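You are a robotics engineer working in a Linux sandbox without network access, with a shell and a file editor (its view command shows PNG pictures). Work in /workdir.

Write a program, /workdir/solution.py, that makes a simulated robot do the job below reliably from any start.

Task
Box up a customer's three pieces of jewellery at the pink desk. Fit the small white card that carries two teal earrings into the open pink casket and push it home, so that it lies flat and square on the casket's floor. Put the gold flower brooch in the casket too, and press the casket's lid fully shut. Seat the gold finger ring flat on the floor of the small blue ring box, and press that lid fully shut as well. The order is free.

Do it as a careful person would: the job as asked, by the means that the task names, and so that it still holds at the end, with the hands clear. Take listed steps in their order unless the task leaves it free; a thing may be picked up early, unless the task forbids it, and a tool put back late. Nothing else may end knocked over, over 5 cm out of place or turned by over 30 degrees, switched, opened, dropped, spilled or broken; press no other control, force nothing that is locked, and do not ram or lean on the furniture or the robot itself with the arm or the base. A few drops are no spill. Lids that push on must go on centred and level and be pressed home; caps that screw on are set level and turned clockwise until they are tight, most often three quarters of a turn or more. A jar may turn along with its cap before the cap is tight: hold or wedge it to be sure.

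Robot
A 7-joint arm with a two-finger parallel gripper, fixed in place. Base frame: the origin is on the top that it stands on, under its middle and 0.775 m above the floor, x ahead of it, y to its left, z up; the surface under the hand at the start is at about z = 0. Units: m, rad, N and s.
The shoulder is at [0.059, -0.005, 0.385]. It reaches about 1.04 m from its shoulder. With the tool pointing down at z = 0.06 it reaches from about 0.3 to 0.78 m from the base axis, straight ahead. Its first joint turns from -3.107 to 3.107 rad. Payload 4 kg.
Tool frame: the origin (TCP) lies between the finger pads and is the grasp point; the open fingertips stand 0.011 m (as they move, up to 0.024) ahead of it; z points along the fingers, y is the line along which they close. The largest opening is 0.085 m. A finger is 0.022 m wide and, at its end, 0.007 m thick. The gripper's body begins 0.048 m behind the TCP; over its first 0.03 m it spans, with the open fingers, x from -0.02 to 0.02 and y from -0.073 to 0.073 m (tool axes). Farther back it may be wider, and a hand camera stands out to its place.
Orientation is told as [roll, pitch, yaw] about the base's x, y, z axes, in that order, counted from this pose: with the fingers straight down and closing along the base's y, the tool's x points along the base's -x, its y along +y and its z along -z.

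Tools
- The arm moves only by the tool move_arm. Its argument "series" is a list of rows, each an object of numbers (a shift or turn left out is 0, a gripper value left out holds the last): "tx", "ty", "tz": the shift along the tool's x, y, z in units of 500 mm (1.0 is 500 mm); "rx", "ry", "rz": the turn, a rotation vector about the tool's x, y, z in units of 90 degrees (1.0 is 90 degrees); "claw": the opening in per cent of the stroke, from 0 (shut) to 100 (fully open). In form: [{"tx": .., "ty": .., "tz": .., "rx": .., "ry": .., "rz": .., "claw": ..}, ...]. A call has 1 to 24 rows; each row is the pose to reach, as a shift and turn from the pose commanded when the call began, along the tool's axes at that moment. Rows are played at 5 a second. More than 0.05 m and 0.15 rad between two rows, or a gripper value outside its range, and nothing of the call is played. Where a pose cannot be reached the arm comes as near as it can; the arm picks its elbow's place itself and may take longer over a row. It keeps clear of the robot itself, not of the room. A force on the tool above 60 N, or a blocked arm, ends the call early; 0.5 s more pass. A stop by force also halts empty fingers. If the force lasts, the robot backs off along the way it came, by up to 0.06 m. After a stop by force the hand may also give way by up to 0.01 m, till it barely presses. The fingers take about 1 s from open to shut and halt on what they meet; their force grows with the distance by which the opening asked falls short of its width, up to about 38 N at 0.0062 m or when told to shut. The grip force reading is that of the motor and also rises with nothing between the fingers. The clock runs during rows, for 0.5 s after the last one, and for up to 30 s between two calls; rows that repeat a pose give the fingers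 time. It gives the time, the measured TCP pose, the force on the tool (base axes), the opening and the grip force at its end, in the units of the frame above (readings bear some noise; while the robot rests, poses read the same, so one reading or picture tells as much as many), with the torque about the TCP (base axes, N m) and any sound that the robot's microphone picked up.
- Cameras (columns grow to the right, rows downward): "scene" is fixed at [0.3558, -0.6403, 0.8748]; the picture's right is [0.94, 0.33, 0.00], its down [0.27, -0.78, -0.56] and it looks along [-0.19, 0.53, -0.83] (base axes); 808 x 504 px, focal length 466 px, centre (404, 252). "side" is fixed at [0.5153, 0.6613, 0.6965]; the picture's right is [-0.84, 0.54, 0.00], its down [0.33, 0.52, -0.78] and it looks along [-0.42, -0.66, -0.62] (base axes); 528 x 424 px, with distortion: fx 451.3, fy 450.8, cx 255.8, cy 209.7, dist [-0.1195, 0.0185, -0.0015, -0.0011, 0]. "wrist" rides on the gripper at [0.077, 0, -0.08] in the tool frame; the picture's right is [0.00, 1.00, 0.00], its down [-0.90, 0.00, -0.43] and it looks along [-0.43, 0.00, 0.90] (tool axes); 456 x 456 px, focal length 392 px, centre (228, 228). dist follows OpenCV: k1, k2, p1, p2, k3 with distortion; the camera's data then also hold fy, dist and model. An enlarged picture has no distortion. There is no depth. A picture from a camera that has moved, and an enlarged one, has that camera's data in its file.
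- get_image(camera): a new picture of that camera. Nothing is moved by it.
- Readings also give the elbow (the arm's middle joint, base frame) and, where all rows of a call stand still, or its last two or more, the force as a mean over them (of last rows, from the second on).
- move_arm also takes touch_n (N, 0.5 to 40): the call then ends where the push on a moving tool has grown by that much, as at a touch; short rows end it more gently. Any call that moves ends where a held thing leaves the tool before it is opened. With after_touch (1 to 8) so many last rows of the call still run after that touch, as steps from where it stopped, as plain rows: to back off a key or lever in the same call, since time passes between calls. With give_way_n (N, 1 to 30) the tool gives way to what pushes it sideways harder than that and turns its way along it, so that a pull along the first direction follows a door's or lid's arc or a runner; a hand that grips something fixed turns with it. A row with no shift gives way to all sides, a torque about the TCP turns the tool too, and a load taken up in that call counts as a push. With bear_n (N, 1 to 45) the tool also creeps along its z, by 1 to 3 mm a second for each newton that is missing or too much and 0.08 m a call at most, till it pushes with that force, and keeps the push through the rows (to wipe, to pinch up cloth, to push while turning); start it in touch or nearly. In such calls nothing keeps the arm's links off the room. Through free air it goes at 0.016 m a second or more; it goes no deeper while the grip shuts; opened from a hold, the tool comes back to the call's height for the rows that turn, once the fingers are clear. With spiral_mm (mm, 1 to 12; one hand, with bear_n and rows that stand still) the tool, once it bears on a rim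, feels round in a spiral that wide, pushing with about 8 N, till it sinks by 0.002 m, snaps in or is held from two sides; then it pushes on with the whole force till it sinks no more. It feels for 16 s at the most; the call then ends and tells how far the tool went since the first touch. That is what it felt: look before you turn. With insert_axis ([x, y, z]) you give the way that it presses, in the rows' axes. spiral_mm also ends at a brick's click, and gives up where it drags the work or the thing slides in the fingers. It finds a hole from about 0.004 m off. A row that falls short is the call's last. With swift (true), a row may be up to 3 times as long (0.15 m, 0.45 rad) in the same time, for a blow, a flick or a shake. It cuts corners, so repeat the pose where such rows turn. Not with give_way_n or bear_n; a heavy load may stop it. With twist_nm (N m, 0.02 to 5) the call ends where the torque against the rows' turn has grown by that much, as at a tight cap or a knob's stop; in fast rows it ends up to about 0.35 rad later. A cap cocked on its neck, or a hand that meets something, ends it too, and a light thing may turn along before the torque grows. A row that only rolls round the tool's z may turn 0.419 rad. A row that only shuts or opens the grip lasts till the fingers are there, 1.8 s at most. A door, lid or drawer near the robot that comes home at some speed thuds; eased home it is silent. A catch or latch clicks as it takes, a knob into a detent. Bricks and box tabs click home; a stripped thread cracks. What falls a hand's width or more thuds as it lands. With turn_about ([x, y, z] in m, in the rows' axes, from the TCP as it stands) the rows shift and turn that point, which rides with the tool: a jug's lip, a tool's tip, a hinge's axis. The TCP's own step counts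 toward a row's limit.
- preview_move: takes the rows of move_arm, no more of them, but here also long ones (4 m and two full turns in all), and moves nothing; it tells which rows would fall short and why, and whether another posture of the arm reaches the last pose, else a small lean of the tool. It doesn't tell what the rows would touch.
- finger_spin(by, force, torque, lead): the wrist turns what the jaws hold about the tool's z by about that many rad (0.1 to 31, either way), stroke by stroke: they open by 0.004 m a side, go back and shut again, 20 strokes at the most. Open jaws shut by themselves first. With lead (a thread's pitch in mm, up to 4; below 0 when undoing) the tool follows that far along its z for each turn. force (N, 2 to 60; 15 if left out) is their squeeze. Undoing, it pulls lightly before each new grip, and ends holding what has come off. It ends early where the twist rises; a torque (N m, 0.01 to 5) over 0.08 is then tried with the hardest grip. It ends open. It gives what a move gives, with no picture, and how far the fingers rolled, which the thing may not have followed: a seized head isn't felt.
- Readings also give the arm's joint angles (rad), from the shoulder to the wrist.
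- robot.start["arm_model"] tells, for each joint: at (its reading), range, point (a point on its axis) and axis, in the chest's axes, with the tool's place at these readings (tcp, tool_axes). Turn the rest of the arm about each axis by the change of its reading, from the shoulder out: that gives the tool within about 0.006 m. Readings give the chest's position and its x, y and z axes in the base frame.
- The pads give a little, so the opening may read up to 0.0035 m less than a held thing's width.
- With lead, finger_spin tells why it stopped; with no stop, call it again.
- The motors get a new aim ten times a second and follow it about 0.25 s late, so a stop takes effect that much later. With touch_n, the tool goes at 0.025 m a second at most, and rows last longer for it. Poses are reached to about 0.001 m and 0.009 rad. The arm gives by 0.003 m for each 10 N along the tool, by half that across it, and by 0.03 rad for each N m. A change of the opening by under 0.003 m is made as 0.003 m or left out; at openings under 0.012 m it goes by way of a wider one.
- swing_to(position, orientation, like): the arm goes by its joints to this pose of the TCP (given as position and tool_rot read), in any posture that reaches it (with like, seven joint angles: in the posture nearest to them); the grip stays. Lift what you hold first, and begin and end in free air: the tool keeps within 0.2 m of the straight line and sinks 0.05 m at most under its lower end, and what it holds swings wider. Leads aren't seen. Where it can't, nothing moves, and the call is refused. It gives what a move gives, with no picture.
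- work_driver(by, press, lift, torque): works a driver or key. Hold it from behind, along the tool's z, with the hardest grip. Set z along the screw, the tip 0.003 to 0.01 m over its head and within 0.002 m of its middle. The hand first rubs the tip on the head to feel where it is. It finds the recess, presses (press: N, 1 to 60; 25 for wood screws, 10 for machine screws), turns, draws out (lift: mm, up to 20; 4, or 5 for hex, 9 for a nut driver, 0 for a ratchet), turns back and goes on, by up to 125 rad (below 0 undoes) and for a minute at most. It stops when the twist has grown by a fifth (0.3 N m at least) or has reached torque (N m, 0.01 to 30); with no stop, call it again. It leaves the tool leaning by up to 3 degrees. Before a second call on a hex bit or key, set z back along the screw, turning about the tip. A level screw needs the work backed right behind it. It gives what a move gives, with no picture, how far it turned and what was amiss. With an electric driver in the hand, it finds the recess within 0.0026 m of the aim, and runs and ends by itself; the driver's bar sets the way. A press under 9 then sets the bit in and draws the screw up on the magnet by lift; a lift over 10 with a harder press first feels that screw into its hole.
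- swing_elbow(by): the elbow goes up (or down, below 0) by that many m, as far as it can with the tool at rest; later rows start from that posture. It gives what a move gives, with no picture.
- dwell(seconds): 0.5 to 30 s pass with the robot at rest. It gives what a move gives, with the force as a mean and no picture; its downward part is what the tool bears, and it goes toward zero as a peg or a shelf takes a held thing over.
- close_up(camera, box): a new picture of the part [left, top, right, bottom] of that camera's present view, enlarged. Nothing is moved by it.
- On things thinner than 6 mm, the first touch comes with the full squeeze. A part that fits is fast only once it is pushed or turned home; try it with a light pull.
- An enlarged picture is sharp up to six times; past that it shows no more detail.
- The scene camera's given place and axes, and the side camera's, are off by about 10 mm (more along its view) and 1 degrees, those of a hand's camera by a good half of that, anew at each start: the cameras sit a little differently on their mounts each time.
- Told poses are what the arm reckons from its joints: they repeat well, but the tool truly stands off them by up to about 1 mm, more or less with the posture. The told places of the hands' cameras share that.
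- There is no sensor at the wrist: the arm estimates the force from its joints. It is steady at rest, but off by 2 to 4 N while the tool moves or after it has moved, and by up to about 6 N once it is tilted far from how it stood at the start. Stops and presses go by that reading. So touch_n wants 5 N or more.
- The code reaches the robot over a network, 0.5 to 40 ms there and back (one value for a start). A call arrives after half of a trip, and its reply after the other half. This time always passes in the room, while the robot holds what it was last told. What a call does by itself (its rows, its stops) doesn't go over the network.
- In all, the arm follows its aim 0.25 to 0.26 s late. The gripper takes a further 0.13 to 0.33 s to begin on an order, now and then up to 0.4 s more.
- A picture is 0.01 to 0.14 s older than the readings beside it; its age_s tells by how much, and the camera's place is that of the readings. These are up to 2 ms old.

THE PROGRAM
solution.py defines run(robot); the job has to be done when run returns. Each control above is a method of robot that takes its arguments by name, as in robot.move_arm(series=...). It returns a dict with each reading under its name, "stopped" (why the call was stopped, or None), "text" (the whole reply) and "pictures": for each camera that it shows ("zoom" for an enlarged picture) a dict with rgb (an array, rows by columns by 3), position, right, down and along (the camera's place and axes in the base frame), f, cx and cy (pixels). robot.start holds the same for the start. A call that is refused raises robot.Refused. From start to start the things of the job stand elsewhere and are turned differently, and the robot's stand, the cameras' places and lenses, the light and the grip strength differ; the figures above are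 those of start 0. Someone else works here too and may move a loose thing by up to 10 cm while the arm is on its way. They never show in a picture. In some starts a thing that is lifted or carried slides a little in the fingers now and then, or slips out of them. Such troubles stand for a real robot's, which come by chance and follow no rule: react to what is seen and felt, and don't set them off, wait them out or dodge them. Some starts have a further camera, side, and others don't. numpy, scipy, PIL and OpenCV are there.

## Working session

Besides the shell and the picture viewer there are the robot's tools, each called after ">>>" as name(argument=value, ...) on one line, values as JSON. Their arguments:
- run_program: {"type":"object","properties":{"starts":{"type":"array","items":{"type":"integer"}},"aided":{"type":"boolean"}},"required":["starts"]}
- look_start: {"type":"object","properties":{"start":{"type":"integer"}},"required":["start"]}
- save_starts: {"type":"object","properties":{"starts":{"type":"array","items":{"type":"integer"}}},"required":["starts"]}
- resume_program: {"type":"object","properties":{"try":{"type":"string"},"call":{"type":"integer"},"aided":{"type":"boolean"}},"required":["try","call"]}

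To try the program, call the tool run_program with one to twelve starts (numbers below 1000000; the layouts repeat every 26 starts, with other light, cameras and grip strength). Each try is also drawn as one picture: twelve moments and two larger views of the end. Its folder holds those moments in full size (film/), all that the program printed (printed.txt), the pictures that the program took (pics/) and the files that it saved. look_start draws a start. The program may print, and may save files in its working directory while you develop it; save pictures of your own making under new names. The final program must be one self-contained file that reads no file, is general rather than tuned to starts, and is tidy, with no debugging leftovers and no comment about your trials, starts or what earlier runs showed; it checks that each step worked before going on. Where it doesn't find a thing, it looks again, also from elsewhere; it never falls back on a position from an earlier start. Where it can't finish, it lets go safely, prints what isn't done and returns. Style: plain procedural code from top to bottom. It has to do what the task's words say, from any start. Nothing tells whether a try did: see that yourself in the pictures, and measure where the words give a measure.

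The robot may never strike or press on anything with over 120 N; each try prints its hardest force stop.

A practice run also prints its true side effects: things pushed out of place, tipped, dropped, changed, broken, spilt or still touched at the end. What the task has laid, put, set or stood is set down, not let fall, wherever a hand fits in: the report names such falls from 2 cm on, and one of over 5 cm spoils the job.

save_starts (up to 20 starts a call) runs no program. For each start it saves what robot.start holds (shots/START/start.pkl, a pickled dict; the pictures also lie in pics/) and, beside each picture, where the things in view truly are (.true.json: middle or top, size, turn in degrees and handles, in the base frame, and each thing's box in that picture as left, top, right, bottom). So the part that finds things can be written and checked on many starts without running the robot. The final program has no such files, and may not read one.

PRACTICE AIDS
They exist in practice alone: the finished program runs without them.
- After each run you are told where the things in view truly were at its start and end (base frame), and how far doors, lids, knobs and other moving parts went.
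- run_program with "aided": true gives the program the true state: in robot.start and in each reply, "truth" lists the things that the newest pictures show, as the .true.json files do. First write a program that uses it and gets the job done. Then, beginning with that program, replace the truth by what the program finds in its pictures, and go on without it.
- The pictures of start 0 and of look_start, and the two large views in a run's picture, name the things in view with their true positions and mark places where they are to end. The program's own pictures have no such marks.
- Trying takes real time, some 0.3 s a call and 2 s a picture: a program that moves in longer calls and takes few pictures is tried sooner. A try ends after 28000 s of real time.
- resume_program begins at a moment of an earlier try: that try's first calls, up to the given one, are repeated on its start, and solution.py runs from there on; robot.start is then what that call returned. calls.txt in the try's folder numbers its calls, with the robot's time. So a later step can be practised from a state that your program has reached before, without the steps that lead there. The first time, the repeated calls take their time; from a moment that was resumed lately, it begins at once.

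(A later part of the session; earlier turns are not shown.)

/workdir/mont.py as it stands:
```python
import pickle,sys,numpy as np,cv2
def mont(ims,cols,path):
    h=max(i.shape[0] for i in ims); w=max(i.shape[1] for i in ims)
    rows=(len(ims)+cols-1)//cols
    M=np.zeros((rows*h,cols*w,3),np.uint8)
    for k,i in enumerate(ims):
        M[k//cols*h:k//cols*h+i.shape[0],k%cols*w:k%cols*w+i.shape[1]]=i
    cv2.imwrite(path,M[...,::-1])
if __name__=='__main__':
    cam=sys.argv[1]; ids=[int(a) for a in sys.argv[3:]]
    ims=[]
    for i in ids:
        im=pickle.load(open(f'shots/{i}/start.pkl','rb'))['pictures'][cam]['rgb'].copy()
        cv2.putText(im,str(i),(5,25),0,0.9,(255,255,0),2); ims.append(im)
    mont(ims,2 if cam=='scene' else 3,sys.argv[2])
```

View /workdir/v/a.png

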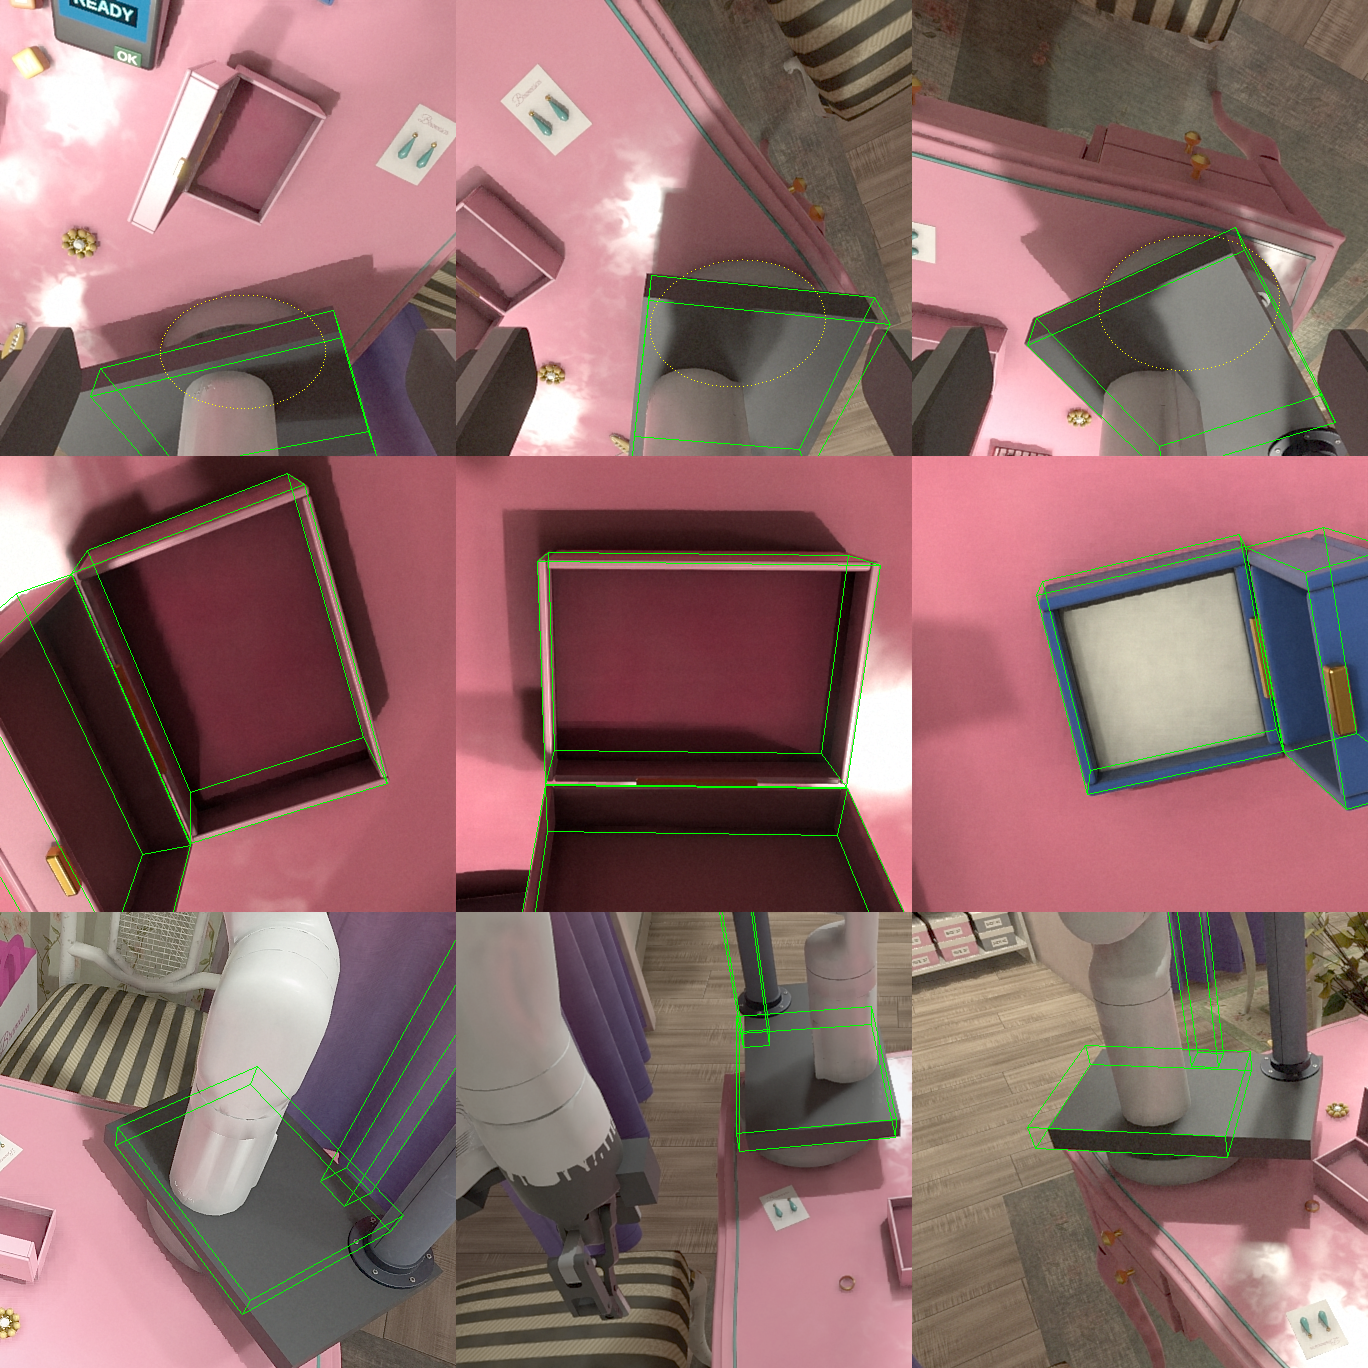

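```bash
cd /workdir; ls; cat base.py
```

```text
base.py
cal0.py
cal1.py
cal2.py
cal3.py
e1.py
e2.py
e3.py
e4.py
e5.py
fg.py
mm.py
mont.py
or1.py
ov.py
pics
runs
s2.py
shots
solution.py
start0
summ.py
v
import time, pickle
import numpy as np, cv2
from scipy.spatial.transform import Rotation as Rot
np.set_printoptions(precision=4, suppress=True, linewidth=200)
R0 = np.diag([-1.0, 1.0, -1.0])
class S: pass
def pose_of(r):
    return np.array(r['position'], float), Rot.from_euler('xyz', r['tool_rot']).as_matrix() @ R0
def rpy(R): return Rot.from_matrix(R @ R0).as_euler('xyz').tolist()
def down(yaw, tilt=0.0, roll=0.0):
    # tilt>0: fingers lean towards the camera side (tool +x)
    return Rot.from_euler('z', yaw).as_matrix() @ R0 @ Rot.from_euler('y', tilt).as_matrix() @ Rot.from_euler('x', roll).as_matrix()
def init(robot):
    S.robot = robot; S.last = robot.start; S.n = 0
def rows_to(p, R, step=0.04, astep=0.13, nmin=1):
    p0, Ra = pose_of(S.last)
    d = Ra.T @ (np.array(p) - p0); rv = Rot.from_matrix(Ra.T @ R).as_rotvec()
    n = max(nmin, int(np.ceil(np.linalg.norm(d) / step)), int(np.ceil(np.linalg.norm(rv) / astep)))
    return [dict(zip(['tx','ty','tz','rx','ry','rz'], np.r_[d * k / n / 0.5, rv * k / n / (np.pi / 2)].tolist())) for k in range(1, n + 1)]
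def go(p, R=None, claw=None, step=0.04, astep=0.13, hold=0, **kw):
    if R is None: R = pose_of(S.last)[1]
    while True:
        rows = rows_to(p, R, step, astep)
        more = len(rows) > 24 - hold
        rows = rows[:24] if more else rows + [dict(rows[-1]) for _ in range(hold)]
        if claw is not None:
            for r in rows: r['claw'] = claw / 0.085 * 100
        t=time.time()
        S.last = S.robot.move_arm(series=rows, **kw)
        if not more or S.last['stopped']: break
    show('go %.1fs'%(time.time()-t)); return S.last
def grip(w, n=1):
    S.last = S.robot.move_arm(series=[{'claw': w / 0.085 * 100}] * n); show('grip'); return S.last
def swing(p, R, like=None):
    kw = {} if like is None else {'like': list(map(float, like))}
    S.last = S.robot.swing_to(position=list(map(float, p)), orientation=rpy(R), **kw); show('swing'); return S.last
def show(tag):
    r = S.last
    print(tag, 't=%.1f' % r['time'], np.array(r['position']), np.array(r['tool_rot']), 'F', np.array(r['ft_force']), 'w', r['gripper_width'], r['grasp_force'], np.array(r['joint angles']), r['stopped'], list(r.get('pictures', {})), r.get('sound',''))
def snap(name, cam='wrist', box=None):
    t=time.time()
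    r = S.robot.get_image(camera=cam) if box is None else S.robot.close_up(camera=cam, box=box)
    pic = r['pictures'][cam if box is None else 'zoom']
    pickle.dump({'pic': dict(pic), 'state': {k: v for k, v in S.last.items() if k != 'pictures'}, 'truth': r.get('truth')}, open(name + '.pkl', 'wb'))
    cv2.imwrite(name + '.png', np.asarray(pic['rgb'])[..., ::-1])
    print('snap',name,'%.1fs'%(time.time()-t))
    return pic
def touch(zlo, n=5, step=0.001):
    p, R = pose_of(S.last)
    r = go([p[0], p[1], zlo], R, step=step, touch_n=n)
    S.last = S.robot.dwell(seconds=0.5); show('  dwell')
def truth(name):
    for t in S.last['truth']:
        if t['name'] == name: return t
AX=np.array([0.06,0.0])
def wrap(a): return (a+np.pi)%(2*np.pi)-np.pi
def az_of(p): return np.arctan2(p[1]-AX[1],p[0]-AX[0])
def split(R):
    z=R[:,2]; ax=np.cross([0,0,-1.],z); s=np.linalg.norm(ax)
    lean=ax/max(s,1e-9)*np.arctan2(s,-z[2])
    M=Rot.from_rotvec(-lean).as_matrix()@R@R0
    return np.arctan2(M[1,0],M[0,0]),lean
def travel(p,R,claw=None):
    p=np.array(p,float); p0,Ra=pose_of(S.last); y0,l0=split(Ra); y1,l1=split(R)
    a0,a1=az_of(p0),az_of(p); q7=S.last['joint angles'][6]
    s0=q7+wrap(y0-a0-np.pi-q7); s1=wrap(y1-a1-np.pi)
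    r0,r1=np.linalg.norm(p0[:2]-AX),np.linalg.norm(p[:2]-AX)
    n=int(max(1,np.ceil(np.linalg.norm([r1-r0,max(r0,r1)*(a1-a0),p[2]-p0[2]])/0.04),np.ceil((abs(s1+a1-s0-a0)+np.linalg.norm(l1-l0))/0.13)))
    P=[]
    for k in range(1,n+1):
        t=k/n; a=a0+t*(a1-a0); r=r0+t*(r1-r0)
        P.append((np.array([AX[0]+r*np.cos(a),r*np.sin(a),p0[2]+t*(p[2]-p0[2])]),Rot.from_rotvec(l0+t*(l1-l0)).as_matrix()@down(s0+t*(s1-s0)+a+np.pi)))
    while P:
        p0,Ra=pose_of(S.last)
        rows=[dict(zip(['tx','ty','tz','rx','ry','rz'],np.r_[Ra.T@(q-p0)/0.5,Rot.from_matrix(Ra.T@Q).as_rotvec()/(np.pi/2)].tolist())) for q,Q in P[:24]]
        if claw is not None:
            for r in rows: r['claw']=claw/0.085*100
        P=P[24:]
        S.last=S.robot.move_arm(series=rows)
        if S.last['stopped']: break
    show('travel')
def zoom_at(name,p,half):
    pic=S.robot.start['pictures']['wrist']; p0,R=pose_of(S.last)
    c=p0+R@np.array([0.077,0,-0.08]); d=R.T@(np.array(p)-c)
    zc=d@[-0.43,0,0.903]; u=228+392*d[1]/zc; v=228+392*(d@[-0.903,0,-0.43])/zc; h=min(228,max(38,392*half/zc))
    u=np.clip(u,h,456-h); v=np.clip(v,h,456-h)
    return snap(name,box=[int(u-h),int(v-h),int(u-h)+int(2*h),int(v-h)+int(2*h)])
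```

```bash
cd /workdir; cat cal0.py cal1.py or1.py mm.py; ls runs; ls runs/006_start5 runs/007_start5 | head -120
```

```text
import pickle,sys,glob,numpy as np,cv2
from scipy.spatial.transform import Rotation as Rot
from scipy.optimize import least_squares
from base import pose_of
np.set_printoptions(precision=4,suppress=True,linewidth=200)
def load(f):
    d=pickle.load(open(f,'rb')); p=d['pic']
    return dict(rgb=np.asarray(p['rgb']),C=np.array(p['position']),A=np.array([p['right'],p['down'],p['along']]).T,f=p['f'],c=np.array([p['cx'],p['cy']]),tool=pose_of(d['state']),name=f.split('/')[-1][:-4])
def fix(v,x):
    R=v['tool'][1]
    return v['C']+R@x[:3], R@Rot.from_rotvec(x[3:6]).as_matrix()@R.T@v['A']
def calib(d):
    V=[load(f) for f in sorted(glob.glob(d+'/*.pkl')) if 'scene' not in f]
    sift=cv2.SIFT_create(1500); 
    for v in V:
        k,de=sift.detectAndCompute(cv2.cvtColor(v['rgb'],cv2.COLOR_RGB2GRAY),None); v['k']=np.array([q.pt for q in k]); v['d']=de
    M=[]; bf=cv2.BFMatcher()
    def rays(v,uv,x):
        C,A=fix(v,x); r=np.c_[(uv+0.5-v['c'])/v['f'],np.ones(len(uv))]@A.T; return C,r/np.linalg.norm(r,axis=1)[:,None]
    def res(i,j,a,b,x):
        C1,r1=rays(V[i],a,x); C2,r2=rays(V[j],b,x); n=np.cross(r1,r2); s=np.linalg.norm(n,axis=1)
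        return n@(C2-C1)/s, s, (np.cross(C2-C1,r2)*n).sum(1)/s**2
    for i in range(len(V)):
        for j in range(i):
            if np.linalg.norm(V[i]['C']-V[j]['C'])<0.05 or len(V[i]['k'])<3 or len(V[j]['k'])<3: continue
            m=[a for a,b in bf.knnMatch(V[i]['d'],V[j]['d'],k=2) if a.distance<0.65*b.distance]
            if not m: continue
            a=V[i]['k'][[q.queryIdx for q in m]]; b=V[j]['k'][[q.trainIdx for q in m]]
            e,s,t=res(i,j,a,b,np.zeros(6)); ok=(abs(e)<0.02)&(s>0.1)&(t>0.14)&(t<0.7)
            if ok.sum()>3: M.append((i,j,a[ok][:40],b[ok][:40]))
    f=lambda x: np.r_[np.concatenate([res(*m,x)[0] for m in M])/0.0005,x[:3]/0.005,x[3:]/0.01]
    x=np.zeros(6)
    for sc in (10,3,1): x=least_squares(f,x,loss='cauchy',f_scale=sc).x
    r=f(x); print(d,len(r),x,'median res mm',np.median(abs(r))*0.5)
    return V,x
if __name__=='__main__':
    for d in sys.argv[1:]:
        V,x=calib(d); np.save(d+'/cal.npy',x)
        print(np.array([np.r_[v['tool'][1].T@(v['C']-v['tool'][0]),v['tool'][1].T@v['A'][:,2]] for v in V]).std(0))
        for v in V[:3]: print(v['name'],v['f'],v['c'],v['tool'][1].T@(v['C']-v['tool'][0]))
from cal0 import *
from scipy.ndimage import map_coordinates
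def proj(v,P,x):
    C,A=fix(v,x); q=(P-C)@A; return q[...,:2]/q[...,2:]*v['f']+v['c']-0.5
def place(P,b): 
    c,s=np.cos(b[2]),np.sin(b[2]); return np.c_[b[0]+c*P[:,0]-s*P[:,1],b[1]+s*P[:,0]+c*P[:,1],P[:,2]]
def white_edges(v,b,x,h=0.019,zr=0.021,zf=0.012):
    C,A=fix(v,x); c,s=np.cos(b[2]),np.sin(b[2]); d=C[:2]-b[:2]; l=np.array([c*d[0]+s*d[1],-s*d[0]+c*d[1]])
    P=[];N=[]
    for n in ([1,0],[-1,0],[0,1],[0,-1]):
        n=np.array(n); t=np.array([-n[1],n[0]]); z=zr if l@n>h else zf
        for a in np.linspace(-0.011,0.011,12): P.append([*(n*h+t*a),z]); N.append([*n,0])
    return np.array(P),np.array(N,float)
def measure(v,b,x,rng):
    P,N=white_edges(v,b,x); o=np.linspace(-rng,rng,81)
    Q=np.array([proj(v,place(P+N*k,b),x) for k in o]); g=cv2.GaussianBlur(v['rgb'].astype(np.float32),(0,0),0.8)
    im=np.minimum(g[...,0],g[...,1])
    pr=map_coordinates(im,[Q[...,1],Q[...,0]],order=1); dg=pr[:-2]-pr[2:]; k=dg.argmax(0)
    w=np.clip(dg-0.5*dg.max(0),0,None)*(abs(np.arange(79)[:,None]-k)<12); oo=(w*o[1:-1,None]).sum(0)/(w.sum(0)+1e-9)
    return P,N,proj(v,place(P+N*oo[:,None],b),x)
def resid(v,obs,b,x,h=0.019):
    P,N,uv=obs; C,A=fix(v,x); r=np.c_[(uv+0.5-v['c'])/v['f'],np.ones(len(uv))]@A.T
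    W=C+r*((P[:,2]-C[2])/r[:,2])[:,None]; c,s=np.cos(b[2]),np.sin(b[2]); d=W[:,:2]-b[:2]
    return (c*d[:,0]+s*d[:,1])*N[:,0]+(-s*d[:,0]+c*d[:,1])*N[:,1]-h
if __name__=='__main__':
  for d,b0 in (('runs/006_start5',[0.4031,-0.1909,-np.pi/4]),('runs/006_start1',[0.15,-0.42,-np.pi/2])):
    V=[load(f) for f in sorted(glob.glob(d+'/rb*.pkl'))+[d+'/sv1.pkl',d+'/sv7.pkl']]; O=[]; x=np.zeros(6)
    for v in V:
        b=np.array(b0)
        for rng in (0.012,0.004,0.002):
            o=measure(v,b,x,rng); s=least_squares(lambda q:resid(v,o,q[:3],x,q[3])/0.0003,np.r_[b,0.019],loss='cauchy',x_scale=0.001); b=s.x[:3]
        print(v['name'],s.x-np.r_[b0,0],np.std(s.fun)*0.3); O.append(o)
    for useT in (0,1):
        if useT:
            for v in V:
                p,R=v['tool']; v['C']=p+R@[0.077,0,-0.0798]; v['A']=R@np.array([[0,1,0],[-0.9027,0,-0.4303],[-0.4303,0,0.9027]]).T
        f=lambda q: np.r_[np.concatenate([resid(v,o,q[6:9],q[:6],q[9]) for v,o in zip(V,O)])/0.002,q[:3]/0.005,q[3:6]/0.01]
        s=least_squares(f,np.r_[np.zeros(6),b0,0.019],loss='soft_l1',x_scale=0.001); print(s.x); 
        print((s.fun[:-6].reshape(len(V),4,12).mean(2)*2).round(2).T)
        if not useT: np.save(d+'/cal.npy',s.x[:6])
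from cal1 import *
from mont import mont
def ortho(v,x,b,z,half,n):
    g=(np.arange(n)+0.5)/n*2*half-half; X,Y=np.meshgrid(g,-g)
    uv=proj(v,place(np.c_[X.ravel(),Y.ravel(),np.full(n*n,z)],b),x).reshape(n,n,2).astype(np.float32)
    return cv2.remap(v['rgb'],uv[...,0],uv[...,1],cv2.INTER_LINEAR)
if __name__=='__main__':
    ims=[]
    for d,b0 in (('runs/006_start5',[0.4031,-0.1909,-np.pi/4]),('runs/006_start1',[0.15,-0.42,-np.pi/2])):
        x=np.load(d+'/cal.npy')
        for k in (0,1,2,4,6):
            im=ortho(load(d+'/rb%d.pkl'%k),x,b0,0.021,0.03,360).copy()
            cv2.rectangle(im,(180-114,180-114),(180+114,180+114),(255,255,0),1); ims.append(im)
    mont(ims,5,'v/a.png')
import sys,cv2,numpy as np
from mont import mont
out=sys.argv[1]; cols=int(sys.argv[2]); 
ims=[]
for f in sys.argv[3:]:
    im=cv2.imread(f)[...,::-1].copy()
    cv2.putText(im,f.split('/')[-1][:-4],(5,20),0,0.6,(255,255,0),2); ims.append(im)
print([i.shape for i in ims])
mont(ims,cols,out)
003_start0
004_start0
005_start0
006_start1
006_start5
007_start5
runs/006_start5:
brooch0.pkl
brooch0.png
brooch1.pkl
brooch1.png
cal.npy
calls.txt
card0.pkl
card0.png
card1.pkl
card1.png
ck0.pkl
ck0.png
ck1.pkl
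ck1.png
ck2.pkl
ck2.png
film
film.png
pics
printed.txt
rb0.pkl
rb0.png
rb1.pkl
rb1.png
rb2.pkl
rb2.png
rb3.pkl
rb3.png
rb4.pkl
rb4.png
rb5.pkl
rb5.png
rb6.pkl
rb6.png
ring0.pkl
ring0.png
ring1.pkl
ring1.png
scene.pkl
scene.png
solution.py
sv0.pkl
sv0.png
sv1.pkl
sv1.png
sv2.pkl
sv2.png
sv3.pkl
sv3.png
sv4.pkl
sv4.png
sv5.pkl
sv5.png
sv6.pkl
sv6.png
sv7.pkl
sv7.png
sv8.pkl
sv8.png

runs/007_start5:
cal.npy
calT.npy
calls.txt
f00.pkl
f00.png
f20.pkl
f20.png
f40.pkl
f40.png
f60.pkl
f60.png
f85.pkl
f85.png
film
film.png
fz00.pkl
fz00.png
fz20.pkl
fz20.png
fz40.pkl
fz40.png
fz60.pkl
fz60.png
fz85.pkl
fz85.png
k00.pkl
k00.png
k01.pkl
k01.png
k02.pkl
k02.png
k03.pkl
k03.png
k04.pkl
k04.png
k05.pkl
k05.png
k06.pkl
k06.png
k07.pkl
k07.png
k08.pkl
k08.png
k09.pkl
k09.png
k10.pkl
k10.png
k11.pkl
k11.png
k12.pkl
k12.png
k13.pkl
k13.png
k14.pkl
k14.png
k15.pkl
k15.png
k16.pkl
```

```bash
cd /workdir; cat summ.py; cat shots/0/pics/*scene.true.json | head -c 2500; ls shots/0/pics; cat e4.py; cat ov.py
```

```text
import pickle, json, glob, os, numpy as np
np.set_printoptions(precision=3, suppress=True, linewidth=200)
s=pickle.load(open('shots/0/start.pkl','rb'))
for k,v in s.items():
    if k=='pictures':
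        for c,p in v.items(): print(c,{a:(b if a!='rgb' else b.shape) for a,b in p.items()})
    else: print(k,repr(v))
for i in sorted(int(d) for d in os.listdir('shots')):
    s=pickle.load(open(f'shots/{i}/start.pkl','rb'))
    T={}
    for f in glob.glob(f'shots/{i}/pics/*.true.json'):
        for t in json.load(open(f))['things']: T[t['name']]=t
    o=f"{i:2d} {len(s['pictures'])} p{s['position']} "
    for n in ['drop earring card','flower brooch','finger ring','pink trinket casket','blue ring box']:
        t=T.get(n)
        if t: o+=f"| {n.split()[-1]} {t.get('centre',t.get('top'))} {t['yaw']} "
    print(o)
{"time_s": 0.0, "things": [{"name": "drop earring card", "centre": [0.207, -0.37, 0.005], "size": [0.05, 0.065, 0.009], "yaw": 5.0, "tilt": 0, "foot_top_z": [0.0, 0.009], "box": [364, 348, 398, 385]}, {"name": "pink trinket casket", "top": [0.283, -0.099, 0.024], "size": [0.105, 0.07], "yaw": -45.0}, {"name": "flower brooch", "centre": [0.211, 0.271, 0.005], "size": [0.04, 0.04, 0.01], "yaw": 106.0, "tilt": 0, "foot_top_z": [0.0, 0.01], "box": [459, 139, 474, 150]}, {"name": "pink trinket casket lid", "centre": [0.327, -0.055, 0.078], "handles": [[0.323, -0.059, 0.121]], "moves": "turns", "axis": [-0.71, 0.71, 0.0], "pivot": [0.311, -0.071, 0.041], "now": 100.0, "shut_open": [0.0, 100.0], "box": [460, 203, 507, 268]}, {"name": "finger ring", "centre": [0.306, -0.464, 0.003], "size": [0.021, 0.024, 0.006], "yaw": -99.0, "tilt": 0, "foot_top_z": [0.0, 0.006], "box": [408, 424, 420, 436]}, {"name": "blue ring box", "top": [0.403, -0.191, 0.012], "size": [0.038, 0.038], "yaw": -135.0}, {"name": "blue ring box lid", "centre": [0.431, -0.219, 0.043], "handles": [[0.428, -0.215, 0.07]], "moves": "turns", "axis": [0.71, 0.71, 0.0], "pivot": [0.42, -0.208, 0.021], "now":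 100.0, "shut_open": [0.0, 100.0], "box": [498, 310, 529, 334]}, {"name": "owl picture tile", "centre": [0.509, -0.306, 0.14], "size": [0.102, 0.022, 0.104], "yaw": -138.0, "tilt": 0, "foot_top_z": [0.088, 0.192], "box": [530, 329, 600, 385]}, {"name": "rose picture tile", "centre": [0.586, -0.229, 0.14], "size": [0.102, 0.022, 0.104], "yaw": -127.0, "tilt": 0, "foot_top_z": [0.088, 0.192], "box": [584, 299, 649, 362]}, {"name": "cash register seven key", "centre": [0.53, -0.403, 0.155], "handles": [[0.529, -0.404, 0.157]], "moves": "slides", "axis": [0.21, 0.21, -0.95], "now": -0.0, "shut_open": [0.0, 0.003], "box": [554, 403, 582, 431]}, {"name": "church picture tile", "centre": [0.431, -0.384, 0.14], "size": [0.102, 0.022, 0.104], "yaw": -133.0, "tilt": 0, "foot_top_z": [0.088, 0.192], "box": [472, 357, 541, 416]}, {"name": "cash register four key", "centre": [0.5, -0.433, 0.142], "handles": [[0.499, -0.433, 0.144]], "moves": "slides", "axis": [0.21, 0.21, -0.95], "now": -0.0, "shut_open": [0.0, 0.003], "box": [529, 417, 557, 446]}, {"name": "cash register eight key", "centre": [0.559, -0.433, 0.155], "handles": [[0.558, -0.433, 0.157]], "moves": "slides", "axis": [0.21, 0.21, -0.95], "now": -0.0, "shut_open": [0.0, 0.003], "box": [571, 428, 600, 457]}, {"name": "lace box lid", "centre": [0.492, 000_scene.json
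000_scene.png
000_scene.true.json
000_side.json
000_side.png
000_side.true.json
000_wrist.json
000_wrist.png
000_wrist.true.json
def run(robot):
    init(robot)
    T={t['name']:t for t in robot.start['truth']}
    p,R=pose_of(S.last)
    go([p[0],p[1],max(p[2],0.34)])
    ck=np.array(T['pink trinket casket']['top']); rb=np.array(T['blue ring box']['top']); ac=az_of(ck)
    k=0
    for r,z,tilt,offs in ((0.33,0.31,15,(-50,-15,20,55,90)),(0.46,0.34,25,(45,15,-15,-40))):
        for o in offs:
            a=ac+np.radians(o)
            travel([AX[0]+r*np.cos(a),r*np.sin(a),z],down(a+np.pi,np.radians(tilt)))
            snap('sv%d'%k); k+=1
            if k==3: snap('scene','scene')
    yb=np.radians(T['blue ring box']['yaw']+90)
    travel([rb[0],rb[1],0.26],down(yb-0.3))
    k=0
    for dy,z,off in ((-0.3,0.26,0.0),(-1.8,0.26,0.0),(-3.3,0.26,0.0),(-3.3,0.15,-0.02),(-1.8,0.13,0.0),(-0.1,0.13,0.0),(0,0.085,0.0)):
        Rr=down(yb+dy)
        travel(np.array([rb[0],rb[1],z])-Rr[:,0]*off,Rr); zoom_at('rb%d'%k,rb+[0,0,0.012],0.055); k+=1
    travel([rb[0],rb[1],0.17],down(yb-0.2))
    yc=np.radians(T['pink trinket casket']['yaw']+90)
    rad=np.array([np.cos(ac),np.sin(ac),0]); k=0
    for dy,z in ((0,0.24),(0,0.16),(1.2,0.2)):
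        travel(np.array([ck[0],ck[1],z])+rad*0.025,down(yc+dy)); zoom_at('ck%d'%k,ck+[0,0,0.02],0.085); k+=1
    for n,tag in (('drop earring card','card'),('finger ring','ring'),('flower brooch','brooch')):
        t=None
        for q in robot.start['truth']+S.last['truth']:
            if q['name']==n: t=q
        if t is None: continue
        c=np.array(t['centre']); a=az_of(c); r=max(0.27,np.linalg.norm(c[:2]-AX)-0.03)
        p,R=pose_of(S.last); travel([p[0],p[1],0.25],R)
        travel([AX[0]+r*np.cos(a),r*np.sin(a),0.25],down(a+np.pi,0.15)); snap(tag+'0'); zoom_at(tag+'1',c,0.06)
from cal1 import *
from mont import mont
import itertools
x=np.load('runs/007_start5/cal.npy')
def draw(im,v,lo,hi,T=lambda P:P,x=x,s=1):
    P=np.array(list(itertools.product(*zip(lo,hi)))); Q=T(P); uv=(proj(v,Q,x)+0.5)*s
    for i in range(8):
        for j in range(i):
            if (P[i]!=P[j]).sum()==1: cv2.line(im,tuple(uv[i].astype(int).tolist()),tuple(uv[j].astype(int).tolist()),(0,255,0),1)
def lid(a,H,b): 
    return lambda P: place(Rot.from_euler('y',100,degrees=True).apply(P)+[a,0,H],b)
ims=[]
for n in ('p0','p2','p3'):
    v=load('runs/007_start5/%s.pkl'%n); im=(255*(v['rgb']/255.)**0.6).astype(np.uint8)
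    draw(im,v,[-0.1,-0.13,0.07],[0.115,0.13,0.105])
    for a in np.arange(0,6.3,0.05): cv2.circle(im,tuple(proj(v,np.array([0.11*np.cos(a),0.11*np.sin(a),0]),x).astype(int).tolist()),0,(255,255,0))
    ims.append(im)
for n in ('ck2','ck0'):
    v=load('runs/006_start5/%s.pkl'%n); im=v['rgb'].copy(); b=[0.2828,-0.099,np.pi/4]
    draw(im,v,[-0.04,-0.0575,0],[0.04,0.0575,0.04],lambda P:place(P,b)); draw(im,v,[-0.08,-0.0575,0],[0,0.0575,0.0215],lid(0.04,0.041,b)); ims.append(im)
v=load('runs/006_start5/rb1.pkl'); im=v['rgb'].copy(); b=[0.4031,-0.1909,-np.pi/4]
draw(im,v,[-0.024,-0.024,0],[0.024,0.024,0.02],lambda P:place(P,b)); draw(im,v,[-0.048,-0.024,0],[0,0.024,0.018],lid(0.024,0.021,b)); ims.append(im)
for i in (2,1,23):
    p=pickle.load(open(f'shots/{i}/start.pkl','rb'))['pictures']['scene']
    v=dict(rgb=p['rgb'],C=p['position'],A=np.array([p['right'],p['down'],p['along']]).T,f=p['f'],c=np.array([p['cx'],p['cy']]),tool=(0,np.eye(3)))
    im=(255*(v['rgb']/255.)**0.6).astype(np.uint8); z=np.zeros(6)
    draw(im,v,[-0.1,-0.13,0.07],[0.115,0.13,0.105],x=z); draw(im,v,[-0.09,0.05,0.105],[-0.05,0.09,0.5],x=z)
    ims.append(im[:456,352:] if i==2 else im[:456,:456])
mont(ims,3,'v/a.png')
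```

View /workdir/start0/pics/000_scene.png

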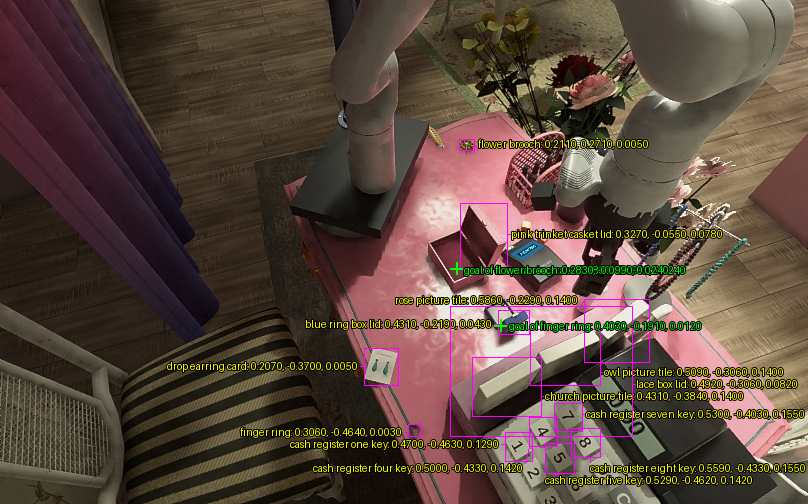

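```bash
cd /workdir; python3 summ.py | tail -40 | sed 's/casket.*//' | head -27; python3 mm.py v/a.png 3 runs/006_start5/sv?.png
```

```text
 0 3 p[0.476, -0.2624, 0.362] | card [0.207, -0.37, 0.005] 5.0 | brooch [0.211, 0.271, 0.005] 106.0 | ring [0.306, -0.464, 0.003] -99.0 | 
 1 3 p[-0.1683, -0.428, 0.2773] | card [-0.051, -0.179, 0.005] 20.0 | brooch [0.285, -0.185, 0.005] -177.0 | ring [0.023, -0.313, 0.003] 166.0 | 
 2 3 p[0.3399, -0.3758, 0.2863] | card [0.229, -0.235, 0.005] 21.0 | brooch [0.332, 0.0, 0.005] 57.0 | ring [0.34, -0.339, 0.003] -164.0 | 
 3 3 p[0.5045, -0.0667, 0.3527] | card [0.359, -0.484, 0.005] 120.0 | brooch [0.354, 0.028, 0.005] 19.0 | ring [0.311, -0.332, 0.003] 135.0 | 
 4 3 p[-0.0587, -0.4565, 0.3373] | card [-0.002, -0.328, 0.005] -108.0 | brooch [0.172, 0.052, 0.005] 118.0 | ring [0.077, -0.391, 0.003] 172.0 | 
 5 3 p[0.491, -0.2916, 0.2857] | card [0.226, -0.248, 0.005] -135.0 | brooch [0.238, 0.109, 0.005] 36.0 | ring [0.446, -0.231, 0.003] -58.0 | 
 6 3 p[-0.0084, -0.4625, 0.3264] | card [0.021, -0.197, 0.005] 95.0 | brooch [0.186, -0.157, 0.005] 92.0 | ring [0.03, -0.253, 0.003] 24.0 | 
 7 3 p[0.3201, -0.2697, 0.3332] | card [0.023, -0.336, 0.005] -94.0 | brooch [0.214, 0.046, 0.005] 0.0 | ring [0.037, -0.259, 0.003] 18.0 | 
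 8 3 p[0.3179, -0.3659, 0.3526] | card [0.306, -0.458, 0.005] 167.0 | brooch [0.229, 0.034, 0.005] -40.0 | ring [0.221, -0.221, 0.003] -56.0 | 
 9 3 p[0.5379, 0.0798, 0.2588] | card [0.149, -0.3, 0.005] -163.0 | brooch [0.356, 0.088, 0.005] -61.0 | ring [0.335, -0.467, 0.003] 56.0 | 
10 3 p[0.5274, -0.1312, 0.2827] | card [0.316, -0.262, 0.005] 145.0 | brooch [0.294, 0.181, 0.005] 44.0 | ring [0.263, -0.226, 0.003] 102.0 | 
11 3 p[0.2147, -0.3823, 0.3235] | card [0.281, -0.347, 0.005] 52.0 | brooch [0.271, 0.291, 0.005] -82.0 | ring [0.187, -0.218, 0.003] -121.0 | 
12 3 p[0.5228, -0.1482, 0.2736] | card [0.248, -0.257, 0.005] -175.0 | brooch [0.152, 0.151, 0.005] -36.0 | ring [0.175, -0.233, 0.003] -131.0 | 
13 3 p[0.4543, 0.124, 0.2752] | card [0.326, -0.309, 0.005] 139.0 | brooch [0.177, -0.025, 0.005] -177.0 | ring [0.156, -0.223, 0.003] 115.0 | 
14 3 p[0.4598, 0.0216, 0.3498] | card [0.226, -0.291, 0.005] -56.0 | brooch [0.162, -0.011, 0.005] 111.0 | ring [0.153, -0.271, 0.003] 53.0 | 
15 3 p[-0.0847, -0.411, 0.2816] | card [-0.001, -0.259, 0.005] 126.0 | brooch [0.296, -0.197, 0.005] -148.0 | ring [0.155, -0.368, 0.003] 48.0 | 
16 3 p[0.5101, 0.1874, 0.2926] | card [0.224, -0.378, 0.005] -30.0 | brooch [0.254, 0.313, 0.005] 164.0 | ring [0.262, -0.442, 0.003] 42.0 | 
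17 3 p[0.5263, 0.1349, 0.3326] | card [0.226, -0.285, 0.005] -95.0 | brooch [0.263, 0.25, 0.005] 77.0 | ring [0.365, -0.499, 0.003] -11.0 | 
18 3 p[0.4478, -0.3068, 0.3586] | card [0.301, -0.44, 0.005] -144.0 | brooch [0.173, 0.049, 0.005] 111.0 | ring [0.185, -0.329, 0.003] 53.0 | 
19 3 p[0.4705, -0.2718, 0.3244] | card [0.222, -0.284, 0.005] 123.0 | brooch [0.255, 0.035, 0.005] -34.0 | ring [0.358, -0.161, 0.003] -154.0 | 
20 3 p[0.5229, -0.1868, 0.3425] | card [0.345, -0.523, 0.005] -126.0 | brooch [0.22, 0.172, 0.005] -145.0 | ring [0.288, -0.209, 0.003] -122.0 | 
21 3 p[0.5383, -0.0785, 0.3205] | card [0.199, -0.361, 0.005] -147.0 | brooch [0.288, 0.218, 0.005] -67.0 | ring [0.313, -0.269, 0.003] -165.0 | 
22 3 p[0.2285, -0.3636, 0.3238] | card [0.005, -0.189, 0.005] -87.0 | brooch [0.234, -0.117, 0.005] 170.0 | ring [0.018, -0.326, 0.003] -45.0 | 
23 3 p[0.0577, 0.5065, 0.3119] | card [0.33, 0.24, 0.005] -63.0 | brooch [-0.085, 0.239, 0.005] -40.0 | ring [0.139, 0.218, 0.003] -20.0 | 
24 3 p[0.5639, 0.0566, 0.289] | card [0.148, -0.221, 0.005] 13.0 | brooch [0.199, 0.022, 0.005] -87.0 | ring [0.169, -0.356, 0.003] -140.0 | 
25 3 p[0.4663, -0.2783, 0.3621] | card [0.265, -0.237, 0.005] 113.0 | brooch [0.293, 0.243, 0.005] -130.0 | ring [0.417, -0.264, 0.003] 176.0 | 
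26 3 p[0.3794, -0.3815, 0.301] | card [0.207, -0.37, 0.005] 5.0 | brooch [0.211, 0.271, 0.005] 106.0 | ring [0.306, -0.464, 0.003] -99.0 | 
[(456, 456, 3), (456, 456, 3), (456, 456, 3), (456, 456, 3), (456, 456, 3), (456, 456, 3), (456, 456, 3), (456, 456, 3), (456, 456, 3)]
```

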